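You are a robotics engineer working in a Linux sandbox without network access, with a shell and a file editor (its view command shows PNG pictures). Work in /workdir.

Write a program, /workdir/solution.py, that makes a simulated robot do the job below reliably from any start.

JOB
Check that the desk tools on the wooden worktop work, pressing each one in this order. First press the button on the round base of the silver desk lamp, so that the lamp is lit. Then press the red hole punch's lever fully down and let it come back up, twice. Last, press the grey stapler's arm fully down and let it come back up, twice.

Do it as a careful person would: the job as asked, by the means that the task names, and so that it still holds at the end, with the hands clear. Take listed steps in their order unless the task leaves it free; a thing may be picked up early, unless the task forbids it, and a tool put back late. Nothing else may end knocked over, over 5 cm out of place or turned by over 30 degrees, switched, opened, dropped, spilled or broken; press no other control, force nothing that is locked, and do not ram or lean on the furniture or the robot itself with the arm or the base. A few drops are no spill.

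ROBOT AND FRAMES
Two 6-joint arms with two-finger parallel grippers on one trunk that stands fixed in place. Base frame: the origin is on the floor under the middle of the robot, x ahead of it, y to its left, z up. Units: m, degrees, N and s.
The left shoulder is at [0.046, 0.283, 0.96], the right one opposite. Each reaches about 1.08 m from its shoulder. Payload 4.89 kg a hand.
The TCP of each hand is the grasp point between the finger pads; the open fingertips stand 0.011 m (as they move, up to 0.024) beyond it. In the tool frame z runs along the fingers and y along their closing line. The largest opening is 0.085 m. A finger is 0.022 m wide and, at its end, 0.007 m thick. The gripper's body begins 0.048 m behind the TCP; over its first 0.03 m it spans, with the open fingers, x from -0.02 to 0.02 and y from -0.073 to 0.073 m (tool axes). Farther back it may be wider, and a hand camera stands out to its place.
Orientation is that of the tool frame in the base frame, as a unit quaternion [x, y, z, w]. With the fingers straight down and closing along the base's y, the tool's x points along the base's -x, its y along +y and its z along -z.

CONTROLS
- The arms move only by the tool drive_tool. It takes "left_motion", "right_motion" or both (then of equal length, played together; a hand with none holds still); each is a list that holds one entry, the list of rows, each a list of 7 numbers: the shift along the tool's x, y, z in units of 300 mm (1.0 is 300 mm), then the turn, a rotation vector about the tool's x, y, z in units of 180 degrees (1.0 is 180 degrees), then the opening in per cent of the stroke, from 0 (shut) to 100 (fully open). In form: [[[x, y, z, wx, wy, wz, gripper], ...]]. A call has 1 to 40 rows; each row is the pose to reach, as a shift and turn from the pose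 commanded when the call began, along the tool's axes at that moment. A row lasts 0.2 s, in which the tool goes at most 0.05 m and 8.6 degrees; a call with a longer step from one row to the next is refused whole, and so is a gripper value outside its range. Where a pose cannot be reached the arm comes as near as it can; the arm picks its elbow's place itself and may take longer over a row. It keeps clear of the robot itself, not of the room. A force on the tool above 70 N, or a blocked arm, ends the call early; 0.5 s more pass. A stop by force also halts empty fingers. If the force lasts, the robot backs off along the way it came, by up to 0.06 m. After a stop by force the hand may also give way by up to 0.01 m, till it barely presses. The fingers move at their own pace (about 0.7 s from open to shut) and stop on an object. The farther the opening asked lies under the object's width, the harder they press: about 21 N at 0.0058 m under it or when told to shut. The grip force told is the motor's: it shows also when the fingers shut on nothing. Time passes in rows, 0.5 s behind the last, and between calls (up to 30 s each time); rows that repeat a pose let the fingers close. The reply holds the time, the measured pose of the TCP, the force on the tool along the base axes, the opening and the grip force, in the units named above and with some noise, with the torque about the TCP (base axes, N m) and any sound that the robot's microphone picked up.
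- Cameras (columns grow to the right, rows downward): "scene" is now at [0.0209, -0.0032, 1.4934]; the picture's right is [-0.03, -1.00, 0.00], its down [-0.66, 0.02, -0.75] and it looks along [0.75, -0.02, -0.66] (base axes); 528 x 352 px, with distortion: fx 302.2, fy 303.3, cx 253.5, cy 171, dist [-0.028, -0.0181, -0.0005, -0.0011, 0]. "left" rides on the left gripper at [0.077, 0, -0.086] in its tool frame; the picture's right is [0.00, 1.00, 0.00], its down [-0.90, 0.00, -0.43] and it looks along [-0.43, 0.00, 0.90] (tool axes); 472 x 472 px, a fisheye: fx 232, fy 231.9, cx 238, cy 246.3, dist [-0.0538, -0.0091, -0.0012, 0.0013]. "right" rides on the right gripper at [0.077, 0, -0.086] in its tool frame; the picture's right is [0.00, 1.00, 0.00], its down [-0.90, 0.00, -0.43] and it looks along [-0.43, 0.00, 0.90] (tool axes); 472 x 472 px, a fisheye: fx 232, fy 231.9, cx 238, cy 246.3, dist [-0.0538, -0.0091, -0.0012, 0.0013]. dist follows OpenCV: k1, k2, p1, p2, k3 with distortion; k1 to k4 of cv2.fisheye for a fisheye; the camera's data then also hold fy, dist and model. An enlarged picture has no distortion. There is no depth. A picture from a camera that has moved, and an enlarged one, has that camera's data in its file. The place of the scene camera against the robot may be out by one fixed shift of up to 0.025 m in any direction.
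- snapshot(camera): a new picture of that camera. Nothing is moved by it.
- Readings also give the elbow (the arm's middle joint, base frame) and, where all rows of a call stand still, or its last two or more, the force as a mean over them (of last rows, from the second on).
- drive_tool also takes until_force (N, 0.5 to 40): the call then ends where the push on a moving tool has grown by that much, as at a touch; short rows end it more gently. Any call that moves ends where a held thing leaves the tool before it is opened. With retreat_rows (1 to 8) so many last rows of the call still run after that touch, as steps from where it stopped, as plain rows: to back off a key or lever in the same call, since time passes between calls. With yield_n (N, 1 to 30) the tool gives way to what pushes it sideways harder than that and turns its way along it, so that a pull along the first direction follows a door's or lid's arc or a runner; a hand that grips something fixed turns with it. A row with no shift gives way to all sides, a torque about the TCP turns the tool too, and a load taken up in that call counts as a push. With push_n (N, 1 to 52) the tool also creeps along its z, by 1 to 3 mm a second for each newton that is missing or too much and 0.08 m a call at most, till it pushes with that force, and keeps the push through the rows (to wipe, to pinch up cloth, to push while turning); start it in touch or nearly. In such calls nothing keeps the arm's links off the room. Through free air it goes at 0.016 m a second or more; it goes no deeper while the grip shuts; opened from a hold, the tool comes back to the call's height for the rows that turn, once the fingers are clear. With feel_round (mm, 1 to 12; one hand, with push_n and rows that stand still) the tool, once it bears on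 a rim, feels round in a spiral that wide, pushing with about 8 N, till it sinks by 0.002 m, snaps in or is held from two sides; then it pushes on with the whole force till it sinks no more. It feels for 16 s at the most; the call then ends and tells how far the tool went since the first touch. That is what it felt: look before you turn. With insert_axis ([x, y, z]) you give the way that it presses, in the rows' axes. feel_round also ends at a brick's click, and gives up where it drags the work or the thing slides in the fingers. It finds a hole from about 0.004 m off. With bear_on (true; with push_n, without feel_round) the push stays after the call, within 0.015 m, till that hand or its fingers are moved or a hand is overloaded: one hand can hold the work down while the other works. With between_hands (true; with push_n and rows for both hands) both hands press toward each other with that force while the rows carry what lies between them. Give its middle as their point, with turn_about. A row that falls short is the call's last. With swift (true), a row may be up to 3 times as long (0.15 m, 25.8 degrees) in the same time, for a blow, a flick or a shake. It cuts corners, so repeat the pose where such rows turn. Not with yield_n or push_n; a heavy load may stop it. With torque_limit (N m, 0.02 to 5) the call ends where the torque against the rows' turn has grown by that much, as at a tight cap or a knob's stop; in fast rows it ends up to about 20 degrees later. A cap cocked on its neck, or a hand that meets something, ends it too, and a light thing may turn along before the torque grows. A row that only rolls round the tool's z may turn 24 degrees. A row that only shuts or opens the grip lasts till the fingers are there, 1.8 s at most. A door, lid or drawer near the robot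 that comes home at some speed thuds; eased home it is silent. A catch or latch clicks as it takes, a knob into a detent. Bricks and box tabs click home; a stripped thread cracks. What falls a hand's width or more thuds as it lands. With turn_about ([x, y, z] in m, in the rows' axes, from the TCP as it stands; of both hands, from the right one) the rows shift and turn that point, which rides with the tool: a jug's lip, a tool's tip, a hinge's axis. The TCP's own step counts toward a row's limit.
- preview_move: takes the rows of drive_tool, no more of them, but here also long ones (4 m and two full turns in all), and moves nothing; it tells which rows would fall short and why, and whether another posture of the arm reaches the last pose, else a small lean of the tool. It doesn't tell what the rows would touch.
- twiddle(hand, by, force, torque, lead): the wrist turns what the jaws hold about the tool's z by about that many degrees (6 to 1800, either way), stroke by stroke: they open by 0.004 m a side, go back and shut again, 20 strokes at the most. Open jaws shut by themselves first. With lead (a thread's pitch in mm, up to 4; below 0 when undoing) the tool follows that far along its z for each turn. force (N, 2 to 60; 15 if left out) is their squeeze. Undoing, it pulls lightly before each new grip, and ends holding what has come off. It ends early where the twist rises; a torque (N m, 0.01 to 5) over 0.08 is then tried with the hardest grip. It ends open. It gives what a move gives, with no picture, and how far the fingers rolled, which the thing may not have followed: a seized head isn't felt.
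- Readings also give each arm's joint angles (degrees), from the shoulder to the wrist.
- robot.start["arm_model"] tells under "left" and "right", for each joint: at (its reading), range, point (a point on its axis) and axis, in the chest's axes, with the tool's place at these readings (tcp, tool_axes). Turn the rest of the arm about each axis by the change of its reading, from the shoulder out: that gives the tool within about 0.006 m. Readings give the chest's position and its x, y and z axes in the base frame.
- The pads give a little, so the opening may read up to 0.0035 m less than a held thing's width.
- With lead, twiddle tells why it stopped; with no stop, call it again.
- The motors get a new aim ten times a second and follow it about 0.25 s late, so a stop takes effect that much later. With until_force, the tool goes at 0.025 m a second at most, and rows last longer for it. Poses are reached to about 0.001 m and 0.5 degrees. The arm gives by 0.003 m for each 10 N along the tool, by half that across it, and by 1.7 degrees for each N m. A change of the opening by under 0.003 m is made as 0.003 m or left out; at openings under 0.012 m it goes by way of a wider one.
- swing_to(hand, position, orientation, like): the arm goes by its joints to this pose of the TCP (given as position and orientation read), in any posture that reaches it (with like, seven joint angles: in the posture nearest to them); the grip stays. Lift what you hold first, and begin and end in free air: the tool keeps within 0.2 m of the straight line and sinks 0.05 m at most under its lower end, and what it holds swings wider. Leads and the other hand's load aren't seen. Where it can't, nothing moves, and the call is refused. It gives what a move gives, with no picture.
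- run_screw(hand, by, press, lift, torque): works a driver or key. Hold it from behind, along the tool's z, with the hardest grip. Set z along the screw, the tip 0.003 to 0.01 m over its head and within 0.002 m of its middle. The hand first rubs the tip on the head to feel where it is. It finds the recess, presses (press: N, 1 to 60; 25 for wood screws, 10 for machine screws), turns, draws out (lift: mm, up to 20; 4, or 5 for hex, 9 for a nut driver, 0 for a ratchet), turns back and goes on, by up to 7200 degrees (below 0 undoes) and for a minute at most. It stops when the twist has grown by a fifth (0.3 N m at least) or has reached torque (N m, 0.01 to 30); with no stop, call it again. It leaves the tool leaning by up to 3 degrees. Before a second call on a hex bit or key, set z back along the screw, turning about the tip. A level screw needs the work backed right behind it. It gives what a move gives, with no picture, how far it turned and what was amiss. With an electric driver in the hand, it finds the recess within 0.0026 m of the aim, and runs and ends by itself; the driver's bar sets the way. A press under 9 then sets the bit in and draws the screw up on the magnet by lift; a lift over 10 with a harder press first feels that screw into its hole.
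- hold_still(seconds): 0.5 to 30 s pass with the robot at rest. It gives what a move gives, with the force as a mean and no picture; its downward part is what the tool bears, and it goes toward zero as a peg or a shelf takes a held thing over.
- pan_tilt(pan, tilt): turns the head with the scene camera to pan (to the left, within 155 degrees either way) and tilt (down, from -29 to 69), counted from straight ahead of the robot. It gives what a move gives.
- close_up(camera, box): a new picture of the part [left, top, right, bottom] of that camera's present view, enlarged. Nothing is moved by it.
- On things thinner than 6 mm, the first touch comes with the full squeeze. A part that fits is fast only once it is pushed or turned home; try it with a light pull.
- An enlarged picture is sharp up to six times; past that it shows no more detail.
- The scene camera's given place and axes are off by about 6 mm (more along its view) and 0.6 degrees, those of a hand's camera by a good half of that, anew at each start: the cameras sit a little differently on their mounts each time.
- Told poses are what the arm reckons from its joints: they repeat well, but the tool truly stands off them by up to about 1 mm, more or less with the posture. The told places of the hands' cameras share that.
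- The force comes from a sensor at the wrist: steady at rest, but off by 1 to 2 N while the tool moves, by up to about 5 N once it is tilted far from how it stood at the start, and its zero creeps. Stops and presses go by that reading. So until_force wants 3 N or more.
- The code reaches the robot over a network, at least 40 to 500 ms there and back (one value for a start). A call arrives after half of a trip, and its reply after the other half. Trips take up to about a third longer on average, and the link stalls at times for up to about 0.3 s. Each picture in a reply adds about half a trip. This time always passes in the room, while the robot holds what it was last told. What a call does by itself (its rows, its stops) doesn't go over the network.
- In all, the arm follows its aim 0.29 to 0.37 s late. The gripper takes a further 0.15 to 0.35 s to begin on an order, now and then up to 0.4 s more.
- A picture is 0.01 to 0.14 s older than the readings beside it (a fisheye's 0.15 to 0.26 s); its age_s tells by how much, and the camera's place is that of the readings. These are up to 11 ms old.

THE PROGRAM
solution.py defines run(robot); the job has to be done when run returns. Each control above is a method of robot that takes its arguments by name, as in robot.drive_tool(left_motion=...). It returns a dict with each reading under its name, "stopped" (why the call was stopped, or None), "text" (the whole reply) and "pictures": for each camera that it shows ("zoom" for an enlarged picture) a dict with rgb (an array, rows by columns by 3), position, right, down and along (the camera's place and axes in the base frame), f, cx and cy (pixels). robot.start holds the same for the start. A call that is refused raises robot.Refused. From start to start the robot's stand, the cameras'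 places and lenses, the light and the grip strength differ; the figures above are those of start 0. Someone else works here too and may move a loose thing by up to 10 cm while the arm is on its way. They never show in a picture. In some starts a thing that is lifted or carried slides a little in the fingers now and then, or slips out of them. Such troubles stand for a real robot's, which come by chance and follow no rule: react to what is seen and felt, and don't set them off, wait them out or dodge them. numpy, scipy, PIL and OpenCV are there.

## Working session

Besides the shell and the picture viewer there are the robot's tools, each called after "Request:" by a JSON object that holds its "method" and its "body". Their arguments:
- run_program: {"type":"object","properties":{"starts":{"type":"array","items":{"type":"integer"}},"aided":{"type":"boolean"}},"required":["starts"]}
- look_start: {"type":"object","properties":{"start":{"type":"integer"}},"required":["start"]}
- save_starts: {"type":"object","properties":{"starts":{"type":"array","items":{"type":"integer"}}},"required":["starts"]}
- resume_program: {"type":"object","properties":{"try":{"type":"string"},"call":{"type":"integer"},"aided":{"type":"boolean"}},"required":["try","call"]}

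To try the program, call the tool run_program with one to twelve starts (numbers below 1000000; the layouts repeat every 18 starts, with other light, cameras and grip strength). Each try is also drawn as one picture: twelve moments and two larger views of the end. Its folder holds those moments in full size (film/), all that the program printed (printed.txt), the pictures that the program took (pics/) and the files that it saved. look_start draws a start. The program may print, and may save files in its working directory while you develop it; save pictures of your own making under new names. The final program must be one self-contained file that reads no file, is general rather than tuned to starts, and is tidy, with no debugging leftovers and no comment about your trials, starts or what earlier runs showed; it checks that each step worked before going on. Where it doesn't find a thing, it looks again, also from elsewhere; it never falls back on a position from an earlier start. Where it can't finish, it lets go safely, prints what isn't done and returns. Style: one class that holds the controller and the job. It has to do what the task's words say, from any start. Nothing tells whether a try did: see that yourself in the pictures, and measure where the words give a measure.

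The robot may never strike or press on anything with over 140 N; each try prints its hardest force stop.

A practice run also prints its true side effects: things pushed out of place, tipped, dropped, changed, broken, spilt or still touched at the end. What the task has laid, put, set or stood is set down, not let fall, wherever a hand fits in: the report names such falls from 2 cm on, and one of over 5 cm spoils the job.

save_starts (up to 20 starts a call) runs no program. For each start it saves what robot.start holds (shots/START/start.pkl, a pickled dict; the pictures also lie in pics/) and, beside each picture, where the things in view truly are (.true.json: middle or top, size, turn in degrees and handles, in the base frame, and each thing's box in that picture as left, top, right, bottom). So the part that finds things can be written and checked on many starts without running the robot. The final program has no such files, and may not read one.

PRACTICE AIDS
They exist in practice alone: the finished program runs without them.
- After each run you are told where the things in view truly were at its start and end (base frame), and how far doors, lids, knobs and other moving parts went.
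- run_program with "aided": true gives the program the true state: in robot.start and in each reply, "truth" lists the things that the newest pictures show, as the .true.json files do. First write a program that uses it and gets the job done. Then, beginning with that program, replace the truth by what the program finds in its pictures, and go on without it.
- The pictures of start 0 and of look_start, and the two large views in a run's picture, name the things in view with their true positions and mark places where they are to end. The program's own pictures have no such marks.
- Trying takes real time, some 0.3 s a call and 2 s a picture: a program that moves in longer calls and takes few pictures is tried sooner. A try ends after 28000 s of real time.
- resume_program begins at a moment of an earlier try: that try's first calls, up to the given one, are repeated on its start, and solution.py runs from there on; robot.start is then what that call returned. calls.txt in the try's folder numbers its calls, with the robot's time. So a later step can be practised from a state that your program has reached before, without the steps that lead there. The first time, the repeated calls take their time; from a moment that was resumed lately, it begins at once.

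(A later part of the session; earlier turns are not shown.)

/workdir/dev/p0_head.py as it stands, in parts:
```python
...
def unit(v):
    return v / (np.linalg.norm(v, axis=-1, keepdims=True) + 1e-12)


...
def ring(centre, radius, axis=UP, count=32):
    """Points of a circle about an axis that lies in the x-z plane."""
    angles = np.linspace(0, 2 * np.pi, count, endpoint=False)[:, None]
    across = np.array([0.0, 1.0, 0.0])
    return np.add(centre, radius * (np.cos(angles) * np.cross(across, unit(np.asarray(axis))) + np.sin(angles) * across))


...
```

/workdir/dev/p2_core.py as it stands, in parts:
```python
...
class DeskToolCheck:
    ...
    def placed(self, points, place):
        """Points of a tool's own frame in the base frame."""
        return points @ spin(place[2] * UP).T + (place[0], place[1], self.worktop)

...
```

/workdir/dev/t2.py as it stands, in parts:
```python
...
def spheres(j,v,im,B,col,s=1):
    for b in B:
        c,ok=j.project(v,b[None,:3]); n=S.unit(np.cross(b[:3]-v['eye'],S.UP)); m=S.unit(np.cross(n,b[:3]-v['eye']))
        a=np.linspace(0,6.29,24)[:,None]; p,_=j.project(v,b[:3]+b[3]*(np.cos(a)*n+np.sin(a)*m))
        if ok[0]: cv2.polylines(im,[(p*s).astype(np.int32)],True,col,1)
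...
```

```bash
cd /workdir; ls; ls dev; cat dev/mk.sh; awk 'length>120{print FILENAME": "FNR": "$0}' dev/p*.py; sed -n 1,300p solution.py
```

```text
dev
pics
runs
shots
solution.py
start0
a.pkl
a.txt
b.pkl
b.txt
cam.py
dry.py
fitshape.py
g1.py
left.png
m.png
m2.png
mk.sh
mkpush.py
mont.py
off.py
old
p0_head.py
p1_shapes.py
p1b_colours.py
p2_core.py
p3_view.py
p4_find.py
p8_end.py
p8_fail.py
p8_push.py
p8_tmp.py
p9_aided.py
p9_dev.py
right.png
scene0.png
scene1.png
sheet.py
sheet2.py
show.py
t1.py
t10.py
t11.py
t12.py
t2.py
t3.py
t4.py
t5.py
t6.py
t7.py
t8.py
t9.py
tab.py
#!/bin/bash
cd /workdir/dev
if [ "$1" = dev ]; then cat p0_head.py p1_shapes.py p1b_colours.py p2_core.py p3_view.py p4_find.py p9_dev.py ${2:-p8_end.py} > ../solution.py
else cat p0_head.py p1_shapes.py p1b_colours.py p2_core.py p3_view.py p4_find.py p8_end.py | grep -v -E '^\s*self\.(note|trace)\(' > ../solution.py; fi
python3 -m py_compile ../solution.py; rm -rf ../__pycache__
dev/p0_head.py: 28:     return np.add(centre, radius * (np.cos(angles) * np.cross(across, unit(np.asarray(axis))) + np.sin(angles) * across))
dev/p2_core.py: 359:             near = (cdist(centres.reshape(-1, 3), spheres[:, :3]) - spheres[:, 3]).min(axis=1).reshape(gap.shape) - radii
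dev/p4_find.py: 152:             points = self.placed(np.array([ring((0.3, 0.0, 0.0), radius) for radius in radii]), self.places["desk lamp"])
dev/p8_tmp.py: 2: SCEN = {(0.5708, 0.2316, 1.1303): ('hole punch', -0.07, 0.06, 0.0, 1), (0.4465, 0.1601, 1.2098): ('hole punch', -0.09, 0.0, 0.0, 2)}
dev/p9_aided.py: 5:         print('   .',tag,s['t'],s[hand+'_position'],s[hand+'_mean force'],[self.T[n]['now'] for n in ('desk lamp switch','hole punch lever','stapler arm')],[l for l in s['text'].splitlines() if l.startswith('heard')])
dev/p9_aided.py: 32:         c=(self.placed(np.array([0,0,0.03]),self.places[name])-sc['position'])@np.array([sc['right'],sc['down'],sc['along']]).T
dev/p9_aided.py: 34:         views={'scene':sc,'zoom':self.call('close_up',camera='scene',box=[int(u-84),int(v-56),int(u+84),int(v+56)])['pictures']['zoom']}
dev/p9_aided.py: 39:         self.data.append(dict(kind='track',name=name,hand=hand,views=views,places=dict(self.places),lit=self.lamp_lit,state={k:v for k,v in self.state.items() if k not in('pictures','truth')}))
dev/p9_dev.py: 3:         open('log.txt','a').write(f"{self.state.get('t')} # "+' '.join(str(np.round(x,4) if isinstance(x,(float,np.ndarray)) else x) for x in a)+'\n')
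dev/p9_dev.py: 6:         self.note('.',tag,s[hand+'_position'],s[hand+'_mean force'],s['stopped'],[l for l in s['text'].splitlines() if l.startswith('heard')])
"""Check the desk tools: light the lamp, then work the hole punch and the stapler twice each."""
import itertools

import cv2
import numpy as np
from scipy import ndimage
from scipy.spatial.distance import cdist
from scipy.spatial.transform import Rotation

UP = np.array([0.0, 0.0, 1.0])
FINGERS_DOWN = np.diag([-1.0, 1.0, -1.0])
HANDS = ("left", "right")
SIDE = {"left": 1.0, "right": -1.0}


def unit(v):
    return v / (np.linalg.norm(v, axis=-1, keepdims=True) + 1e-12)


def spin(rotation_vector):
    return Rotation.from_rotvec(rotation_vector).as_matrix()


def ring(centre, radius, axis=UP, count=32):
    """Points of a circle about an axis that lies in the x-z plane."""
    angles = np.linspace(0, 2 * np.pi, count, endpoint=False)[:, None]
    across = np.array([0.0, 1.0, 0.0])
    return np.add(centre, radius * (np.cos(angles) * np.cross(across, unit(np.asarray(axis))) + np.sin(angles) * across))


def beads(start, end, radius):
    """Spheres (x, y, z, radius) that together cover a rod."""
    count = int(np.linalg.norm(np.subtract(end, start)) / (0.7 * radius)) + 2
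    return np.c_[np.linspace(start, end, count), np.full(count, radius)]


def slab(back, front, half_width, corner, under, over, bevel=0.0):
    """Corners of a rounded slab along x. under and over give its heights at the back, middle and front."""
    arc = np.radians([0, 30, 60, 90])
    xs = np.r_[back + corner * (1 - np.cos(arc)), np.linspace(back, front, 5)[1:-1], front - corner * (1 - np.cos(arc))]
    ys = half_width - corner * np.r_[1 - np.sin(arc), np.zeros(3), 1 - np.sin(arc)]
    xs, ys = np.r_[xs, xs], np.r_[ys, -ys]
    middle = 0.5 * (back + front)
    low, high = (np.polyval(np.polyfit((back, middle, front), np.broadcast_to(z, 3), 2), xs) for z in (under, over))
    inner = np.c_[middle + (xs - middle) * (1 - bevel / (front - middle)), ys * (1 - bevel / half_width), high]
    return np.vstack([np.c_[xs, ys, low], np.c_[xs, ys, high - bevel], inner])


# Each tool in its own frame: the origin on the worktop under its base, x toward the lever's free end or the shade.
# parts: convex pieces and their colours, the lowest first.  bulk: spheres that the arms keep away from.
# spot: where to press.  travel: how far it sinks there.  drift: how far it goes along x for each metre down.
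TOOLS = {
    "desk lamp": {
        "parts": [("grey", np.vstack([ring((0, 0, 0.0125), 0.085), ring((0, 0, 0.015), 0.083)])),
                  ("dark", np.vstack([ring((0.031, 0.047, z), 0.0074, count=16) for z in (0.019, 0.025)]))],
        "bulk": np.vstack([np.c_[ring((0, 0, 0), 0.065, count=16), np.full(16, 0.02)],
                           beads((0, 0, 0.02), (-0.035, 0, 0.29), 0.016),
                           beads((-0.035, 0, 0.29), (0.165, 0, 0.41), 0.016),
                           beads((0.186, 0, 0.425), (0.2, 0, 0.375), 0.038),
                           np.c_[ring((0.207, 0, 0.345), 0.036, (-0.26, 0, 1), 12), np.full(12, 0.032)],
                           np.c_[ring((0.214, 0, 0.318), 0.062, (-0.26, 0, 1), 24), np.full(24, 0.02)]]),
        "spot": (0.031, 0.047, 0.025), "travel": 0.002, "drift": 0.0,
    },
    "hole punch": {
        "parts": [("dark", slab(-0.0525, 0.051, 0.057, 0.009, 0.001, 0.017, 0.002)),
                  ("red", slab(-0.044, -0.002, 0.051, 0.004, 0.017, 0.038, 0.003)),
                  ("red", slab(-0.030, 0.010, 0.053, 0.001, (0.035, 0.048, 0.058), (0.040, 0.053, 0.063))),
                  ("red", slab(0.008, 0.048, 0.053, 0.001, (0.057, 0.063, 0.065), (0.062, 0.068, 0.070)))],
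        "bulk": np.vstack([beads((x, -0.035, z), (x, 0.035, z), 0.028)
                           for x, z in ((-0.03, 0.02), (0, 0.035), (0.03, 0.045))]),
        "spot": (0.034, 0.0, 0.071), "travel": 0.019, "drift": 0.40,
    },
    "stapler": {
        "parts": [("dark", slab(-0.075, 0.075, 0.019, 0.012, 0.001, 0.006, 0.001)),
                  ("dark", slab(-0.070, -0.035, 0.012, 0.003, 0.006, 0.028)),
                  ("grey", slab(-0.073, 0.066, 0.017, 0.012, (0.030, 0.033, 0.046), (0.040, 0.055, 0.058), 0.005))],
        "bulk": beads((-0.055, 0, 0.022), (0.055, 0, 0.036), 0.024),
        "spot": (0.044, 0.0, 0.058), "travel": 0.0175, "drift": 0.24,
    },
}

# A picture is read by three measures: darkness, redness and blueness. These rise from the wood onto each colour.
CONTRAST = {"dark": (1.0, 0.0, 0.0), "red": (0.0, 1.0, 0.0), "grey": (0.0, 0.0, 1.0)}

# The shut hand in its tool frame, as spheres: the fingers first, then knuckles, camera and wrist.
FINGER_BEADS = beads((0, 0, 0.009), (0, 0, -0.02), 0.015)
HAND_BEADS = np.vstack([FINGER_BEADS, beads((0, -0.018, -0.04), (0, 0.018, -0.04), 0.022),
                        beads((0, -0.04, -0.07), (0, 0.04, -0.07), 0.028),
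                        beads((0.08, 0, -0.097), (0.04, 0, -0.125), 0.028), (-0.05, 0, -0.125, 0.03),
                        beads((0, 0, -0.095), (0, 0, -0.265), 0.045)])
FINGERTIP = np.array([0.011, 0.007, 0.024])  # half width, half thickness and reach of the shut fingers

MARGIN = 0.04            # m of free air that the planner tries to keep round the arm
LEAST_GAP = 0.005        # m under which a plan is not used
STAND_OFF = 0.11         # m back along the fingers, where the hand stops to look
HOVER = 0.03             # m over the spot, where it looks once more
SEARCH_REACH = 0.13      # m round its last place, in which a moved tool is sought
TOUCH_FORCE = 4.0        # N
BUTTON_FORCE = 40.0      # N at which pushing on the button ends
LEVER_FORCE = 58.0       # N at which pushing on a lever ends
FAIR_FIT = 0.45          # a shape's score that confirms a tool where it stood,
SURE_FIT = 0.70          # one that finds it in a new place,
PLAIN_FIT = 0.92         # and one that makes searching needless
STROKES = 2
ATTEMPTS = 4
GLANCES = ((25, 45), (-25, 45), (0, 28), (0, 62))  # pan and tilt of the head for further looks

# The unknowns that all looks share: the worktop's height, then each camera's offset from its told place.
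CAMERA_SLOTS = {"scene": slice(1, 4), "left": slice(4, 7), "right": slice(7, 10)}
FIRST_CERTAINTY = np.diag(np.repeat([1.0, 0.015, 0.003, 0.003], [1, 3, 3, 3]) ** -2.0)


class DeskToolCheck:
    """Finds the three tools in the pictures, plans the arms round the lamp and presses by feel."""

    def __init__(self, robot):
        self.robot = robot
        self.state = dict(robot.start)
        self.arms = {hand: self.read_arm(hand) for hand in HANDS}
        self.pictures = dict(robot.start["pictures"])
        self.offsets, self.certainty = np.zeros(10), FIRST_CERTAINTY
        self.places = {}                # tool -> x, y, heading
        self.beyond = np.zeros((0, 2))  # points past the edge of the bare worktop
        self.lit_glow = None            # the least glow under the shade that shows the lamp to be lit
        self.lamp_lit = False
        self.strokes = {"hole punch": 0, "stapler": 0}
        self.busy_hand = None
        self.failed_postures = []       # hand and tool axes that did not get through

    # ------------------------------------------------------------------ the job

    def run(self):
        try:
            self.get_ready()
            self.survey()
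            self.light_lamp()
            for name in self.strokes:
                self.work_lever(name)
        except (RuntimeError, self.robot.Refused) as trouble:
            print(f"Stopped: {trouble}")
        try:
            self.clear_hand()
            self.lamp_lit = self.lamp_lit and self.glow() > self.lit_glow
        except (RuntimeError, self.robot.Refused) as trouble:
            print(f"The hand is not parked: {trouble}")
        missing = [] if self.lamp_lit else ["the desk lamp is not lit"]
        missing += [f"the {name} got {done} of {STROKES} full strokes" for name, done in self.strokes.items()
                    if done < STROKES]
        print("Not done: " + "; ".join(missing) if missing else "Done: lamp lit, hole punch and stapler pressed twice.")

    def get_ready(self):
        """Faces the work and shuts the fingers, which do the pressing and serve the hands' cameras as a mark."""
        self.call("pan_tilt", pan=0, tilt=45)
        self.call("drive_tool", **{f"{hand}_motion": [[[0.0] * 7] * 4] for hand in HANDS})
        self.look(*CAMERA_SLOTS)
        for hand in HANDS:
            self.sight_fingers(hand)

    def light_lamp(self):
        """Presses the button, and presses anew only if the worktop under the shade has not grown brighter."""
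        for _ in range(ATTEMPTS):
            hand = self.approach("desk lamp")
            before = self.glow()
            clicked = self.press_button(hand)
            after = self.glow()
            print(f"desk lamp: {'a' if clicked else 'no'} click, glow under the shade from {before:.2f} to {after:.2f}")
            self.lit_glow = before * (1.06 if clicked else 1.15)
            self.lamp_lit = after > self.lit_glow
            if self.lamp_lit:
                return
        raise RuntimeError("the desk lamp does not light")

    def work_lever(self, name):
        """Gives a lever its full strokes, coming to it anew after one that went amiss."""
        for _ in range(ATTEMPTS):
            hand = self.approach(name)
            while self.stroke(hand, name):
                self.strokes[name] += 1
                if self.strokes[name] == STROKES:
                    return
                if not self.centre_over(hand, name):
                    break
        raise RuntimeError(f"the {name} could not be pressed fully down")

    def approach(self, name):
        """Brings a fingertip just over the tool's pressing spot and follows the tool if it is moved meanwhile."""
        for _ in range(2 * ATTEMPTS):
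            if not self.track(name):
                self.clear_hand()
                del self.places[name]
                self.look(*CAMERA_SLOTS)
                self.survey()
            hand, axes = self.choose_posture(name)
            if self.busy_hand not in (None, hand):
                self.clear_hand()
            self.busy_hand = hand
            if (self.travel(hand, self.hover_position(name, axes) - STAND_OFF * axes[:, 2], axes)
                    and self.unmoved(name)
                    and self.travel(hand, self.hover_position(name, axes), axes, until_force=2 * TOUCH_FORCE)
                    and self.centre_over(hand, name)):
                return hand
        raise RuntimeError(f"the hand did not get to the {name}")

    def unmoved(self, name):
        """Looks again. Tells whether the tool shows and everything stands about where it stood."""
        before = dict(self.places)
        return self.track(name) and all(self.apart(tool, before[tool], self.places[tool]) < 0.02 for tool in TOOLS)

    def centre_over(self, hand, name):
        """A last look from close by, and the small correction that it calls for."""
        axes = self.pose(hand)[1]
        return self.unmoved(name) and self.move(hand, [(self.hover_position(name, axes), axes)], rest=1)

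    def clear_hand(self):
        """Draws the working hand back to its own side of the robot."""
        hand = self.busy_hand
        if hand and not self.travel(hand, self.rest_position(hand), FINGERS_DOWN):
            raise RuntimeError(f"the {hand} hand met something on its way back")
        self.busy_hand = None

    def rest_position(self, hand):
        """A place ahead of the hand's shoulder, well over the worktop."""
        shoulder = self.arms[hand]["point"][1]
        return np.array([shoulder[0] + 0.36, shoulder[1], self.worktop + 0.22])

    # ------------------------------------------------------------------ pressing by feel

    def press_button(self, hand):
        """One push on the lamp's button. Tells whether it clicked.

        The finger only goes down: a stop by force would give way, and pushing on would then be a second press.
        """
        hover, axes = self.pose(hand)
        zero = self.weigh(hand)
        met = self.touch(hand, HOVER - 0.008)
        clicked = self.heard("click")
        for step in [] if met else [0.013] + 10 * [0.002]:
            self.nudge(hand, -step * UP)
            clicked = self.heard("click")
            if clicked or self.push(hand) - zero > BUTTON_FORCE or self.pose(hand)[0][2] < hover[2] - HOVER - 0.012:
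                break
        self.nudge(hand, 0.025 * UP)
        self.move(hand, [(hover, axes)], rest=1)
        return clicked

    def stroke(self, hand, name):
        """Presses a lever down to its stop and lets it rise again. Tells whether it went all the way."""
        travel = TOOLS[name]["travel"]
        hover, axes = self.pose(hand)
        zero = self.weigh(hand)
        touched = self.touch(hand, HOVER + travel + 0.006)
        felt, seen = self.pose(hand)[0][2], hover[2] - HOVER
        if not touched or (abs(felt - seen) > 0.006 and not self.unmoved(name)):
            self.move(hand, [(hover, axes)])
            return False
        top = max(felt, seen - 0.008)
        sunk, force = self.bear_down(hand, name, top, zero)
        carried = self.push(hand)
        self.nudge(hand, 0.02 * UP)
        self.move(hand, [(hover, axes)], rest=1)
        carried -= self.weigh(hand)
        print(f"{name}: down by {1000 * sunk:.1f} mm with {force:.0f} N, followed the finger up with {carried:.1f} N")
        full = 0.7 * travel < sunk < travel + 0.008
        if full and carried < 1.0 and not self.risen(hand, top):
            raise RuntimeError(f"the {name} does not come back up")
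        return full

    def bear_down(self, hand, name, top, zero):
        """Follows a lever's arc to its stop, then back to just under its top. Gives the depth and force reached.

        The stop takes two signs: a thud, or steps in a row in which the force grows while the finger stands.
        """
        travel, forward = TOOLS[name]["travel"], TOOLS[name]["drift"] * self.heading(name)
        sunk = driven = top - self.pose(hand)[0][2]
        step = max(0.8 * travel - sunk, 0.003)
        gained, force, thud, stalls = 0.5 * step, 0.0, False, 0
        while thud + stalls < 2 and force < LEVER_FORCE and sunk < travel + 0.008:
            self.nudge(hand, gained * forward - step * UP)
            gained, rise = top - self.pose(hand)[0][2] - sunk, self.push(hand) - zero - force
            sunk, force, driven, step = sunk + gained, force + rise, driven + step, 0.003
            thud = thud or self.heard("thud")
            stalls = stalls + 1 if gained < 0.0006 and rise > 2.5 else 0
        self.nudge(hand, (driven - 0.005) * UP - max(sunk - 0.004, 0.0) * forward)
        return sunk, force

    def risen(self, hand, top):
        """Feels lightly whether a lever is back near the height where it was first met."""
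        hover, axes = self.pose(hand)
        met = self.touch(hand, hover[2] - top + 0.007)
        self.move(hand, [(hover, axes)], rest=1)
        return met

    def touch(self, hand, reach):
        """Lowers the fingertip till it meets something, by the given reach at most."""
        position, axes = self.pose(hand)
        self.move(hand, [(position - reach * UP, axes)], step=0.002, until_force=TOUCH_FORCE)
        return self.state["stopped"] is not None

    def nudge(self, hand, shift):
        """A slow shift of the commanded pose, then a rest in which the force is averaged."""
```

```bash
cd /workdir; sed -n 300,600p solution.py
```

```text
        """A slow shift of the commanded pose, then a rest in which the force is averaged."""
        position, axes = self.pose(hand)
        self.move(hand, [(position + shift, axes)], step=0.004, rest=2)

    def weigh(self, hand):
        self.call("hold_still", seconds=0.5)
        return self.push(hand)

    def push(self, hand):
        return self.state[f"{hand}_mean force"][2]

    def heard(self, sound):
        return any(line.startswith("heard") and sound in line for line in self.state["text"].splitlines())

    # ------------------------------------------------------------------ driving the arms

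    def call(self, control, **arguments):
        reply = getattr(self.robot, control)(**arguments)
        for hand in HANDS:
            if f"{hand}_ft_force" in reply:
                self.state[f"{hand}_mean force"] = reply[f"{hand}_ft_force"]
        self.state.update(reply)
        return reply

    def pose(self, hand):
        return (np.array(self.state[f"{hand}_position"]),
                Rotation.from_quat(self.state[f"{hand}_orientation"]).as_matrix())

    @staticmethod
    def between(poses, step):
        """Poses along straight lines through the given ones, the first left out."""
        positions, turns = [], []
        for (p0, a0), (p1, a1) in zip(poses, poses[1:]):
            turn = Rotation.from_matrix(a1 @ a0.T).as_rotvec()
            count = int(max(np.linalg.norm(p1 - p0) / step, np.linalg.norm(turn) / np.radians(5))) + 1
            parts = np.arange(1, count + 1)[:, None] / count
            positions.append(p0 + parts * (p1 - p0))
            turns.append(spin(parts * turn) @ a0)
        return np.vstack(positions), np.vstack(turns)

    def move(self, hand, poses, step=0.025, rest=0, **options):
        """Drives the shut hand through the poses. Tells whether it went on unhindered."""
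        positions, turns = self.between([self.pose(hand), *poses], step)
        for first in range(0, len(positions), 36):
            origin, axes = self.pose(hand)
            shifts = (positions[first:first + 36] - origin) @ axes / 0.3
            rolls = Rotation.from_matrix(axes.T @ turns[first:first + 36]).as_rotvec() / np.pi
            rows = np.c_[shifts, rolls, np.zeros(len(shifts))].tolist()
            if self.call("drive_tool", **{f"{hand}_motion": [rows + rows[-1:] * rest]}, **options)["stopped"]:
                return False
        return True

    def travel(self, hand, position, axes, **options):
        """Goes round the obstacles to a pose. Tells whether it arrived; backs off if it met something."""
        start = self.pose(hand)
        if not self.move(hand, self.choose_path(hand, (position, axes)), rest=1, **options):
            here, turn = self.pose(hand)
            self.move(hand, [(here + 0.03 * unit(start[0] - here), turn)])
        elif np.linalg.norm(self.pose(hand)[0] - position) < 0.008:
            return True
        self.failed_postures.append((hand, axes))
        return False

    # ------------------------------------------------------------------ planning

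    def read_arm(self, hand):
        """The arm's joints in the base frame, and spheres that cover each of its links."""
        model = self.state["arm_model"][hand]
        chest, turn = np.array(self.state["chest position"]), np.array(self.state["chest axes"])
        point, axis = np.array(model["point"]) @ turn + chest, unit(np.array(model["axis"]) @ turn)
        tcp, tool = np.array(model["tcp"]) @ turn + chest, (np.array(model["tool_axes"]) @ turn).T
        elbow = point[3] + axis[3] * (axis[3] @ (point[1] - point[3]))
        wrist = point[5] + axis[5] * (axis[5] @ (point[6] - point[5]))
        links = {6: np.c_[HAND_BEADS[:, :3] @ tool.T + tcp, HAND_BEADS[:, 3]],
                 5: beads(point[5] + 0.02 * unit(point[5] - wrist), wrist, 0.045),
                 4: beads(point[4] + 0.02 * unit(point[4] - point[5]), point[5], 0.045),
                 3: beads(point[3], point[4], 0.05),
                 1: np.vstack([beads(0.5 * (point[1] + elbow), elbow, 0.06), beads(elbow, point[3], 0.06)])}
        return {"point": point, "axis": axis, "at": np.radians(model["at"]), "range": np.radians(model["range"]),
                "tcp": tcp, "tool": tool, "links": links}

    def joints(self, hand):
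        return np.radians(self.state[f"{hand}_joint angles"])[None]

    def link_frames(self, hand, joints):
        """For many postures at once, the turn and shift of each link from the arm model's posture."""
        arm = self.arms[hand]
        turn, shift, frames = np.tile(np.eye(3), (len(joints), 1, 1)), np.zeros((len(joints), 3)), []
        for point, axis, angles in zip(arm["point"], arm["axis"], (joints - arm["at"]).T):
            own = spin(angles[:, None] * axis)
            shift = shift + np.einsum("nij,nj->ni", turn, point - own @ point)
            turn = turn @ own
            frames.append((turn, shift))
        return frames

    def reach(self, hand, positions, turns):
        """Joint angles for many tool poses, on from the present posture, and which of the poses they reach."""
        arm = self.arms[hand]
        joints = np.repeat(self.joints(hand), len(positions), axis=0)
        for _ in range(16):
            frames = self.link_frames(hand, joints)
            tcp = frames[-1][0] @ arm["tcp"] + frames[-1][1]
            twist = Rotation.from_matrix(turns @ (frames[-1][0] @ arm["tool"]).transpose(0, 2, 1)).as_rotvec()
            error = np.c_[positions - tcp, 0.3 * twist]
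            columns = [np.c_[np.cross(turn @ axis, tcp - turn @ point - shift), 0.3 * turn @ axis]
                       for (turn, shift), point, axis in zip(frames, arm["point"], arm["axis"])]
            jacobian = np.stack(columns, axis=1)
            change = np.linalg.solve(jacobian @ jacobian.transpose(0, 2, 1) + 1e-3 * np.eye(7),
                                     jacobian @ error[:, :, None])[:, :, 0]
            change *= np.minimum(1.0, 0.35 / (np.abs(change).max(axis=1, keepdims=True) + 1e-9))
            joints = np.clip(joints + change, *arm["range"].T)
        wrist_bent = np.abs(np.sin(joints[:, 5])) > 0.4
        return joints, wrist_bent & (np.linalg.norm(error, axis=1) < 0.002)

    def body(self, hand, joints):
        """The arm's spheres (posture, sphere, x y z radius), the fingers first."""
        frames, parts = self.link_frames(hand, joints), []
        for link, spheres in self.arms[hand]["links"].items():
            turn, shift = frames[link]
            centres = spheres[:, :3] @ turn.transpose(0, 2, 1) + shift[:, None]
            parts.append(np.dstack([centres, np.tile(spheres[:, 3], (len(joints), 1))]))
        return np.concatenate(parts, axis=1)

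    def bulk(self, name):
        spheres = TOOLS[name]["bulk"]
        return np.c_[self.placed(spheres[:, :3], self.places[name]), spheres[:, 3]]

    def gaps(self, hand, positions, turns, pressing=None):
        """For each tool pose, the arm's least distance from known obstacles, and a cost for being near any."""
        joints, reached = self.reach(hand, positions, turns)
        body = self.body(hand, joints)
        centres, radii = body[..., :3], body[..., 3]
        gap = centres[..., 2] - self.worktop - radii
        obstacles = {name: self.bulk(name) for name in self.places}
        if self.busy_hand in (None, hand):
            other = HANDS[hand == "left"]
            obstacles[other] = self.body(other, self.joints(other))[0]
        for name, spheres in obstacles.items():
            near = (cdist(centres.reshape(-1, 3), spheres[:, :3]) - spheres[:, 3]).min(axis=1).reshape(gap.shape) - radii
            if name == pressing:
                near[:, :len(FINGER_BEADS)] = MARGIN
            gap = np.minimum(gap, near)
        room = cdist(centres[..., :2].reshape(-1, 2), self.beyond).min(axis=1, initial=1.0).reshape(gap.shape) - radii
        if pressing:
            gap = gap[:, len(FINGER_BEADS):]
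        least = np.where(reached, gap.min(axis=1), -1.0)
        crowding = np.clip(1 - gap / MARGIN, 0, None) ** 2
        unknown = np.clip(1 - room / MARGIN, 0, 2) ** 2
        return least, crowding.max(axis=1) + 0.1 * crowding.sum(axis=1) + 0.5 * unknown.max(axis=1)

    def hover_position(self, name, axes):
        """Where the TCP stands when the lowest part of the fingertip hovers over the tool's pressing spot."""
        lowest = np.clip(-axes[..., 2, :] / 0.12, -1, 1) * FINGERTIP * (0.7, 0.7, 1.0)
        spot = self.placed(np.array(TOOLS[name]["spot"]), self.places[name])
        return spot + HOVER * UP - np.einsum("...ij,...j->...i", axes, lowest)

    def choose_posture(self, name):
        """The hand and the most upright lean of it that press a tool with the arm clear of everything else."""
        leans = [(0, 0), *itertools.product(range(8, 57, 8), range(0, 360, 30))]
        tilt, bearing, roll = np.radians([(*lean, r) for lean in leans for r in range(-60, 61, 20)]).T
        hinges = np.c_[-np.sin(bearing), np.cos(bearing), np.zeros(len(tilt))]
        turns = spin(tilt[:, None] * hinges) @ spin(roll[:, None] * UP) @ FINGERS_DOWN
        spots = self.hover_position(name, turns)
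        choices = []
        for hand in HANDS:
            cost = 1.5 * tilt ** 2 + 0.5 * tilt + 0.1 * roll ** 2
            cost += 0.15 * (hand != self.busy_hand) - 2.0 * SIDE[hand] * spots[:, 1]
            cost += sum(0.3 * (np.einsum("nij,ij->n", turns, axes) > 2.85)
                        for other, axes in self.failed_postures if other == hand)
            for offset in (-(HOVER + TOOLS[name]["travel"]) * UP, 0.0, -STAND_OFF * turns[:, :, 2]):
                least, crowding = self.gaps(hand, spots + offset, turns, pressing=name)
                cost = np.where(least < LEAST_GAP, np.inf, cost + 0.5 * crowding)
            choices.append((cost.min(), hand, turns[cost.argmin()]))
        cost, hand, axes = min(choices, key=lambda choice: choice[0])
        if not np.isfinite(cost):
            raise RuntimeError(f"there is no room to press the {name}")
        return hand, axes

    def choose_path(self, hand, goal):
        """The straight way to a pose if it is clear, else the best detour on the robot's side."""
        start = self.pose(hand)
        ends, end_crowding = self.gaps(hand, *map(np.array, zip(start, goal)))
        detours = [np.array([-back, SIDE[hand] * out, up]) for back, out, up in
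                   itertools.product((0.0, 0.06, 0.13), (0.0, 0.06, 0.13), (0.0, 0.06))][1:]
        drawn_back = (start[0] - 0.07 * start[1][:, 2], start[1])
        paths = [[goal], [drawn_back, goal]]
        for detour in detours:
            first, last = (start[0] + detour, start[1]), (goal[0] + detour, goal[1])
            paths += [[first, goal], [last, goal], [first, last, goal], [drawn_back, last, goal]]
        best, best_cost = None, np.inf
        for path in paths:
            least, crowding = self.gaps(hand, *self.between([start, *path], 0.015))
            excess = crowding.max() - end_crowding.max()
            cost = 3 * max(excess, 0.0) + 0.1 * crowding.sum() + 0.01 * len(least)
            if least.min() >= min(LEAST_GAP, ends[0] - 0.002) and cost < best_cost:
                best, best_cost = path, cost
                if len(path) == 1 and excess < 0.05 and least.min() > 0.5 * MARGIN:
                    break
        if best is None:
            raise RuntimeError(f"there is no clear way for the {hand} arm")
        return best

    # ------------------------------------------------------------------ where the tools are

    def placed(self, points, place):
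        """Points of a tool's own frame in the base frame."""
        return points @ spin(place[2] * UP).T + (place[0], place[1], self.worktop)

    def heading(self, name):
        return spin(self.places[name][2] * UP)[:, 0]

    def apart(self, name, place, other):
        """How far two places of a tool lie apart, at its middle or at its pressing spot."""
        points = np.array([(0, 0, 0), TOOLS[name]["spot"]])
        return np.linalg.norm(self.placed(points, place) - self.placed(points, other), axis=1).max()

    @property
    def worktop(self):
        return self.offsets[0]

    def survey(self):
        """Finds the tools that have no place yet, looking from elsewhere for as long as one does not show."""
        for glance in (None, *GLANCES):
            if glance:
                self.look_elsewhere(*glance)
            if not self.places:
                self.find_punch()
            for name in TOOLS:
                if self.places and name not in self.places:
                    centre = np.mean(list(self.places.values()), axis=0)
                    if self.locate(name, self.views("scene"), centre, 0.35):
                        self.locate(name, self.views(*CAMERA_SLOTS), self.places[name], 0.04, slack=0.03)
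            if len(self.places) == len(TOOLS):
                if not len(self.beyond):
                    self.map_room()
                return
        raise RuntimeError("not found: " + ", ".join(name for name in TOOLS if name not in self.places))

    def find_punch(self):
        """Finds the hole punch by its colour, and with it the height of the worktop."""
        views = self.views(*CAMERA_SLOTS)
        red = self.find_red(views)
        if red is not None:
            height, cameras, certainty = red[2] - 0.03, self.offsets[1:], self.certainty
            for slack in (0.06, 0.03):
                self.offsets, self.certainty = np.r_[height, cameras], certainty
                self.locate("hole punch", views, red, 0.06, slack)
                height = self.worktop

    def track(self, name):
        """Looks for the tools round their last places. Tells whether the named one shows."""
        cameras = [self.busy_hand] if self.busy_hand else []
        self.look("scene", *cameras)
        scene, = self.views("scene")
        for other in TOOLS:
            if other != name and self.fit(scene, other, self.places[other])[1] < SURE_FIT:
                self.locate(other, [scene], self.places[other], SEARCH_REACH)
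        views = [self.enlarge(scene, name), *self.views(*cameras)]
        return self.locate(name, views, self.places[name], SEARCH_REACH)

    def look_elsewhere(self, pan, tilt):
        """Turns the head and draws both hands a little toward their places of rest, for new pictures."""
        self.call("pan_tilt", pan=pan, tilt=tilt)
        for hand in HANDS:
            position, axes = self.pose(hand)
            shift = np.clip(self.rest_position(hand) - position, -0.04, 0.04) * (1, 1, 0)
            self.move(hand, [(position + shift, axes)], rest=1, until_force=2 * TOUCH_FORCE)
        self.look(*CAMERA_SLOTS)

    # ------------------------------------------------------------------ pictures

    def look(self, *cameras):
        for camera in cameras:
            self.pictures[camera] = self.call("snapshot", camera=camera)["pictures"][camera]

    def views(self, *cameras):
        return [self.prepare(self.pictures[camera], camera) for camera in cameras]

    def enlarge(self, scene, name):
        """A close-up of the part of the scene camera's view that lies round a tool."""
        half = np.array([84, 56])
        middle, _ = self.project(scene, self.placed(0.03 * UP, self.places[name]))
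        middle = np.clip(middle, half, scene["rgb"].shape[1::-1] - half)
        box = np.r_[middle - half, middle + half].astype(int).tolist()
        return self.prepare(self.call("close_up", camera="scene", box=box)["pictures"]["zoom"], "scene")

    def prepare(self, picture, camera):
        """A picture with its camera's corrected place, its colour measures and what may hide the tools in it."""
        red, green, blue = cv2.GaussianBlur(picture["rgb"].astype(np.float32), (0, 0), 0.7).transpose(2, 0, 1)
        measures = np.dstack([-np.log(red + green + 60) / 0.5,
                              (red - 2 * green + blue) / 80,
                              (blue + 10) / (red + 10) / 0.25])
        left, _, right = np.linalg.svd([picture["right"], picture["down"], picture["along"]])
        axes = left @ right
        mount = np.eye(3) if camera == "scene" else axes.T
        eye = picture["position"] + mount @ self.offsets[CAMERA_SLOTS[camera]]
        hiding = np.vstack([self.body(hand, self.joints(hand))[0] for hand in HANDS])
        hiding = hiding[np.linalg.norm(hiding[:, :3] - eye, axis=1) > hiding[:, 3] + 0.02]
        return {**picture, "camera": camera, "eye": eye, "axes": axes, "mount": mount, "measures": measures,
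                "hiding": hiding}
```

```bash
cd /workdir; sed -n 600,860p solution.py
```

```text
    @staticmethod
    def project(view, points):
        """Pixels of points, and whether they lie in the picture."""
        x, y, z = np.moveaxis((points - view["eye"]) @ view["axes"].T, -1, 0)
        k = view.get("dist", np.zeros(5))
        off_axis = np.hypot(x, y) + 1e-9
        angle = np.arctan2(off_axis, z)
        height, width = view["rgb"].shape[:2]
        if view.get("model") == "fisheye":
            bent = angle * np.polyval([*k[::-1], 1], angle ** 2)
            u, v = x * bent / off_axis, y * bent / off_axis
            inside = (angle < 1.4) & (view["f"] * bent < 0.49 * width)
        else:
            x, y = x / np.maximum(z, 1e-3), y / np.maximum(z, 1e-3)
            r2 = x * x + y * y
            radial = 1 + r2 * (k[0] + r2 * (k[1] + r2 * k[4]))
            u = x * radial + 2 * k[2] * x * y + k[3] * (r2 + 2 * x * x)
            v = y * radial + 2 * k[3] * x * y + k[2] * (r2 + 2 * y * y)
            inside = angle < 0.95
        u, v = view["cx"] + view["f"] * u, view["cy"] + view.get("fy", view["f"]) * v
        return np.stack([u, v], axis=-1), inside & (u > 0) & (u < width - 1) & (v > 0) & (v < height - 1)

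    def sample(self, view, points, layer="measures"):
        """What a picture shows at a table of points, and which of them lie in it."""
        pixels, inside = self.project(view, points)
        pixels = np.clip(pixels, -1, 4000).astype(np.float32)
        return cv2.remap(view[layer], pixels, None, cv2.INTER_LINEAR, borderMode=cv2.BORDER_REPLICATE), inside

    @staticmethod
    def hidden(view, points, spheres):
        """Which points lie behind one of the spheres, as the camera sees them."""
        rays, centres = points - view["eye"], spheres[:, :3] - view["eye"]
        along = unit(rays) @ centres.T
        met = ((centres ** 2).sum(axis=1) - along ** 2 < spheres[:, 3] ** 2) & (along > 0)
        return (met & (along < np.linalg.norm(rays, axis=-1, keepdims=True))).any(axis=-1)

    def outline(self, view, name, place):
        """Points on a tool's visible outlines, their outward normals, and the colour measure that rises inward."""
        eye = view["eye"]
        sight = unit(self.placed(np.zeros(3), place) - eye)
        across = unit(np.cross(sight, view["axes"][1] + 0.01))
        plane = np.array([across, np.cross(sight, across)]).T

        def flat(points):
            return ((points - eye) @ plane / ((points - eye) @ sight)[:, None]).astype(np.float32)

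        loops = []
        for colour, corners in TOOLS[name]["parts"]:
            corners = self.placed(corners, place)
            loop = corners[cv2.convexHull(flat(corners), returnPoints=False)[:, 0]]
            loops.append((colour, np.vstack([loop, loop[:1]])))
        found = []
        for index, (colour, loop) in enumerate(loops):
            run = np.r_[0, np.cumsum(np.linalg.norm(np.diff(loop @ plane, axis=0), axis=1))]
            marks = np.linspace(0, run[-1], max(32, int(run[-1] / 0.005)), endpoint=False)
            points, ahead = (np.array([np.interp(m, run, c) for c in loop.T]).T for m in (marks, marks + 0.001))
            normals = unit(np.cross(ahead - points, points - eye))
            outside = flat(points + 0.001 * normals)
            shown, on_dark = np.ones(len(points), bool), np.zeros(len(points), bool)
            for other, (other_colour, other_loop) in enumerate(loops):
                rim = flat(other_loop)
                edges, offsets = np.diff(rim, axis=0), outside[:, None] - rim[:-1]
                within = (edges[:, 0] * offsets[..., 1] - edges[:, 1] * offsets[..., 0] >= 0).all(axis=1)
                if other > index or other_colour == colour:
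                    shown &= ~within
                elif other_colour == "dark":
                    on_dark |= within
            rising = np.where(on_dark[:, None], -np.array(CONTRAST["dark"]), CONTRAST[colour])
            found.append(np.c_[points, normals, rising][shown])
        return np.hsplit(np.vstack(found), 3)

    def edges(self, view, name, place, span):
        """The outline's points that show, their normals, the offset and strength of the best edge within the span
        of each, and their shares in the score. Dark parts count most, as they show in any light."""
        points, normals, rising = self.outline(view, name, place)
        pixel = np.linalg.norm(points.mean(axis=0) - view["eye"]) / view["f"]
        pitch = max(0.0004, 0.5 * pixel)
        half = int(span / pitch) + 1
        offsets = np.arange(-half - 3, half + 4) * pitch
        values, inside = self.sample(view, points[:, None] + offsets[:, None] * normals[:, None])
        profile = np.einsum("poc,pc->po", values, rising)
        response = profile[:, :-6] - profile[:, 6:]
        offsets = offsets[3:-3]
        best = (response * np.exp(-0.5 * (offsets / (offsets[-1] + pitch)) ** 2)).argmax(axis=1)
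        near = np.clip(response, 0, None) ** 2 * (np.abs(np.arange(len(offsets)) - best[:, None]) <= 2)
        offset = near @ offsets / (near.sum(axis=1) + 1e-9)
        strength = np.tanh(np.clip(response[np.arange(len(best)), best], 0, None) / 0.4)
        seen = inside.all(axis=1) & ~self.hidden(view, points, view["hiding"])
        dark = rising[:, 0] > 0
        weight = 1 + dark * len(dark) / max(dark.sum(), 20)
        return points[seen], normals[seen], offset[seen], strength[seen], weight[seen] / weight.sum()

    def fit(self, view, name, place):
        """Slides and turns a tool's shape onto the edges near it. Gives its place and a score from 0 to 1."""
        place = np.array(place, float)
        for span in (0.012, 0.009, 0.006, 0.004, 0.003):
            points, normals, offset, strength, _ = self.edges(view, name, place, span)
            swing = np.cross(UP, points - self.placed(np.zeros(3), place))
            slopes = np.c_[normals[:, :2], (normals * swing).sum(axis=1) / 0.05]
            change = np.zeros(3)
            for _ in range(4):
                weighted = slopes.T * strength ** 2 / (1 + ((offset - slopes @ change) / (0.4 * span)) ** 2)
                change = np.linalg.solve(weighted @ slopes + 0.2 * np.eye(3), weighted @ offset)
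            place += change / (1, 1, 0.05)
        *_, strength, shares = self.edges(view, name, place, 0.001)
        return place, strength @ shares / max(shares.sum(), 0.6)

    def search(self, view, name, centre, reach):
        """The places round a centre where a picture, seen as from above, best matches a tool's colours."""
        cell, half = 0.004, 30
        level = self.worktop + 0.5 * TOOLS[name]["spot"][2]
        tile = int(np.clip(0.2 * (view["eye"][2] - level), 0.04, reach) / cell)
        count = int(np.ceil(reach / (2 * tile * cell) - 0.5))
        steps = np.arange(-tile - half, tile + half + 1) * cell
        found = []
        for shift in itertools.product(np.arange(-count, count + 1) * 2 * tile * cell, repeat=2):
            middle = np.add(centre[:2], shift)
            points = np.dstack(np.meshgrid(middle[0] + steps, middle[1] + steps, level))
            above, inside = self.sample(view, points)
            if not inside[half:-half, half:-half].any():
                continue
            above[~inside] = np.median(above[inside], axis=0)
            for heading in np.radians(range(0, 360, 15)):
                pattern = np.zeros((2 * half + 1, 2 * half + 1, 3), np.float32)
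                for colour, corners in TOOLS[name]["parts"]:
                    rays = self.placed(corners, (*middle, heading)) - view["eye"]
                    cast = view["eye"][:2] + rays[:, :2] * (level - view["eye"][2]) / rays[:, 2:]
                    hull = cv2.convexHull((16 * ((cast - middle) / cell + half)).astype(np.int32))
                    cv2.fillConvexPoly(pattern, hull, CONTRAST[colour], shift=4)
                mask = cv2.dilate(pattern.max(axis=2), np.ones((7, 7)))
                match = cv2.matchTemplate(above, pattern, cv2.TM_CCOEFF_NORMED, mask=mask)
                match = np.where(inside[half:-half, half:-half] & (np.abs(match) <= 1), match, 0)
                row, column = np.unravel_index(match.argmax(), match.shape)
                found.append((match.max(), (*points[row + half, column + half, :2], heading)))
        return [place for _, place in sorted(found, reverse=True)[:10]]

    def candidates(self, view, name, centre, reach):
        """Fitted places and scores of a tool in one view: its last place, and others unless it plainly stands there."""
        fits = [self.fit(view, name, self.places[name])] if name in self.places else []
        if not fits or fits[0][1] < PLAIN_FIT:
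            fits += [self.fit(view, name, place) for place in self.search(view, name, centre, reach)]
        return fits

    def locate(self, name, views, centre, reach, slack=0.02):
        """Finds a tool within reach of a centre. Views that place it within the slack of the best one count too."""
        def agree(place, other):
            return self.apart(name, place, other) < slack and np.cos(place[2] - other[2]) > np.cos(np.radians(15))

        fits = [self.candidates(view, name, centre, reach) for view in views]
        best, score = max(itertools.chain(*fits), key=lambda fit: fit[1], default=(None, 0))
        if score <= (FAIR_FIT if name in self.places and agree(best, self.places[name]) else SURE_FIT):
            return False
        sightings = []
        for view, own in zip(views, fits):
            near = [fit for fit in own + [self.fit(view, name, best)] if agree(fit[0], best)]
            place, score = max(near, key=lambda fit: fit[1], default=(None, 0))
            if score > FAIR_FIT:
                sightings.append((view, place, score))
        self.fuse(name, sightings)
        return True

    def fuse(self, name, sightings):
        """Crosses the lines of sight to a tool's spot. All looks so far tell the worktop's height and the
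        offsets of the cameras; the tool's place comes from this look alone."""
        spot = np.array(TOOLS[name]["spot"])
        size = len(self.offsets)
        normal, right, heading = np.zeros((size + 2, size + 2)), np.zeros(size + 2), 0j
        normal[:size, :size], right[:size] = self.certainty, self.certainty @ self.offsets
        for view, place, score in sightings:
            line = self.placed(spot, place) - view["eye"]
            error = (0.0012 + 0.003 * np.linalg.norm(line)) / score ** 2
            across = (np.eye(3) - np.outer(unit(line), unit(line))) / error ** 2
            slopes = np.zeros((3, size + 2))
            slopes[:, 0], slopes[:, size:] = UP, np.eye(3)[:, :2]
            slopes[:, CAMERA_SLOTS[view["camera"]]] = -view["mount"]
            normal += slopes.T @ across @ slopes
            right += slopes.T @ across @ (view["position"] - spot[2] * UP)
            heading += np.exp(1j * place[2]) / error ** 2
        covariance = np.linalg.inv(normal)
        solution = covariance @ right
        self.offsets, self.certainty = solution[:size], np.linalg.inv(covariance[:size, :size])
        self.places[name] = np.r_[solution[size:] - (spin(np.angle(heading) * UP) @ spot)[:2], np.angle(heading)]

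    def learn(self, slopes, misfit):
        """Takes further measurements of the shared unknowns in; slopes and misfit are in units of their errors."""
        self.certainty = self.certainty + slopes.T @ slopes
        self.offsets = self.offsets + np.linalg.solve(self.certainty, slopes.T @ misfit)

    def sight_fingers(self, hand):
        """Corrects the place of a hand's camera by where and how large it sees the shut fingers."""
        view, = self.views(hand)
        position, axes = self.pose(hand)
        y, z = np.meshgrid(np.arange(-100, 101) * 0.0003, np.arange(-110, 111) * 0.0003)
        side = position + np.dstack([np.full(y.shape, FINGERTIP[0]), y, z]) @ axes.T
        dark = (np.abs(y) < 0.0117) & (z < 0.0128) & ((np.abs(y) > 0.0057) | (z < -0.0122))
        pattern, middle = dark[44:-44, 44:-44].astype(np.float32), side[110, 100]
        matches = []
        for scale in np.linspace(0.88, 1.12, 25):
            points = middle + scale * (side - middle)
            match = cv2.matchTemplate(self.sample(view, points)[0][..., 0], pattern, cv2.TM_CCOEFF_NORMED)
            row, column = np.unravel_index(match.argmax(), match.shape)
            matches.append((match.max(), (points[row + 66, column + 56] - view["eye"]) / scale))
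        score, line = max(matches, key=lambda match: match[0])
        if score > 0.6:
            weight = (np.eye(3) - 0.7 * np.outer(unit(line), unit(line))) / 0.0007
            slopes = np.zeros((3, len(self.offsets)))
            slopes[:, CAMERA_SLOTS[hand]] = weight @ view["mount"]
            self.learn(slopes, weight @ (middle - line - view["eye"]))

    def find_red(self, views):
        """The middle of the space that looks red from two or more sides, or None."""
        points = np.stack(np.mgrid[0.1:1.2:0.015, -0.9:0.9:0.015, 0.4:1.3:0.015], axis=-1)
        votes = np.zeros(points.shape[:3])
        for view in views:
            values, inside = self.sample(view, points.reshape(len(points), -1, 3))
            votes += (inside & (values[..., 1] > 0.55)).reshape(votes.shape)
        labels, count = ndimage.label(votes >= max(2, votes.max()))
        return points[labels == np.bincount(labels[labels > 0]).argmax()].mean(axis=0) if count else None

    def map_room(self):
        """Marks what lies behind the farthest bare wood in each direction: walls and whatever else stands there."""
        bearings, ranges = np.meshgrid(np.radians(np.arange(-90, 91)), np.arange(0.1, 1.4, 0.01), indexing="ij")
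        points = np.dstack([ranges * np.cos(bearings), ranges * np.sin(bearings), np.full(ranges.shape, self.worktop)])
        from_punch = np.linalg.norm(points[..., :2] - self.places["hole punch"][:2], axis=-1)
        values, inside = self.sample(*self.views("scene"), points)
        wood = np.median(values[(from_punch > 0.1) & (from_punch < 0.16)], axis=0)
        bare = inside & (np.abs(values - wood) < (0.75, 0.3, 0.38)).all(axis=-1)
        for place in self.places.values():
            bare |= np.linalg.norm(points[..., :2] - place[:2], axis=-1) < 0.1
        labels, _ = ndimage.label(ndimage.binary_opening(bare, iterations=2))
        farthest = (ranges * (labels == labels.flat[from_punch.argmin()])).max(axis=1, keepdims=True)
        behind = (farthest > 0) & (ranges > farthest) & (ranges < farthest + 0.15)
        self.beyond = points[::2, ::2, :2][behind[::2, ::2]]

    def glow(self):
        """The brightness of the worktop under the shade against that of the room round it."""
        self.look("scene")
        view, = self.views("scene")
        levels = []
        for radii in (np.linspace(0.02, 0.13, 12), np.linspace(0.4, 0.6, 12)):
            points = self.placed(np.array([ring((0.3, 0.0, 0.0), radius) for radius in radii]), self.places["desk lamp"])
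            values, inside = self.sample(view, points, "rgb")
            seen = inside & ~self.hidden(view, points, view["hiding"])
            levels.append(np.median(values[seen].sum(axis=-1)) if seen.any() else np.nan)
        return levels[0] / levels[1]


def run(robot):
    DeskToolCheck(robot).run()
```

```bash
cd /workdir/dev && python3 - <<'E'
def sub(f,a,b):
    s=open(f).read(); assert s.count(a)==1,(f,a); open(f,'w').write(s.replace(a,b))
sub('p0_head.py','''    return np.add(centre, radius * (np.cos(angles) * np.cross(across, unit(np.asarray(axis))) + np.sin(angles) * across))''',
'''    ahead = np.cross(across, unit(np.asarray(axis)))
    return np.add(centre, radius * (np.cos(angles) * ahead + np.sin(angles) * across))''')
sub('p2_core.py','''            near = (cdist(centres.reshape(-1, 3), spheres[:, :3]) - spheres[:, 3]).min(axis=1).reshape(gap.shape) - radii
''','''            distances = cdist(centres.reshape(-1, 3), spheres[:, :3]) - spheres[:, 3]
            near = distances.min(axis=1).reshape(gap.shape) - radii
''')
sub('p4_find.py','''            points = self.placed(np.array([ring((0.3, 0.0, 0.0), radius) for radius in radii]), self.places["desk lamp"])
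''','''            rings = np.array([ring((0.3, 0.0, 0.0), radius) for radius in radii])
            points = self.placed(rings, self.places["desk lamp"])
''')
E
./mk.sh final; cd ..; awk 'length>120{print FNR": "$0}' solution.py; wc -l solution.py; md5sum solution.py; grep -n -E "note\(|trace\(|open\(|truth" solution.py
python3 - <<'E'
import ast,re
s=open('/workdir/solution.py').read()
t=ast.parse(s)
names=set()
for n in ast.walk(t):
    if isinstance(n,ast.FunctionDef): names.add(n.name)
for n in t.body:
    if isinstance(n,ast.Assign):
        for x in n.targets:
            if isinstance(x,ast.Name): names.add(x.id)
for n in sorted(names):
    c=len(re.findall(r'\b'+n+r'\b',s))
    if c<2: print('unused',n)
E
```

```text
852 solution.py
16c549d816b3adf00cd8eba908b77421  solution.py
unused __init__
```

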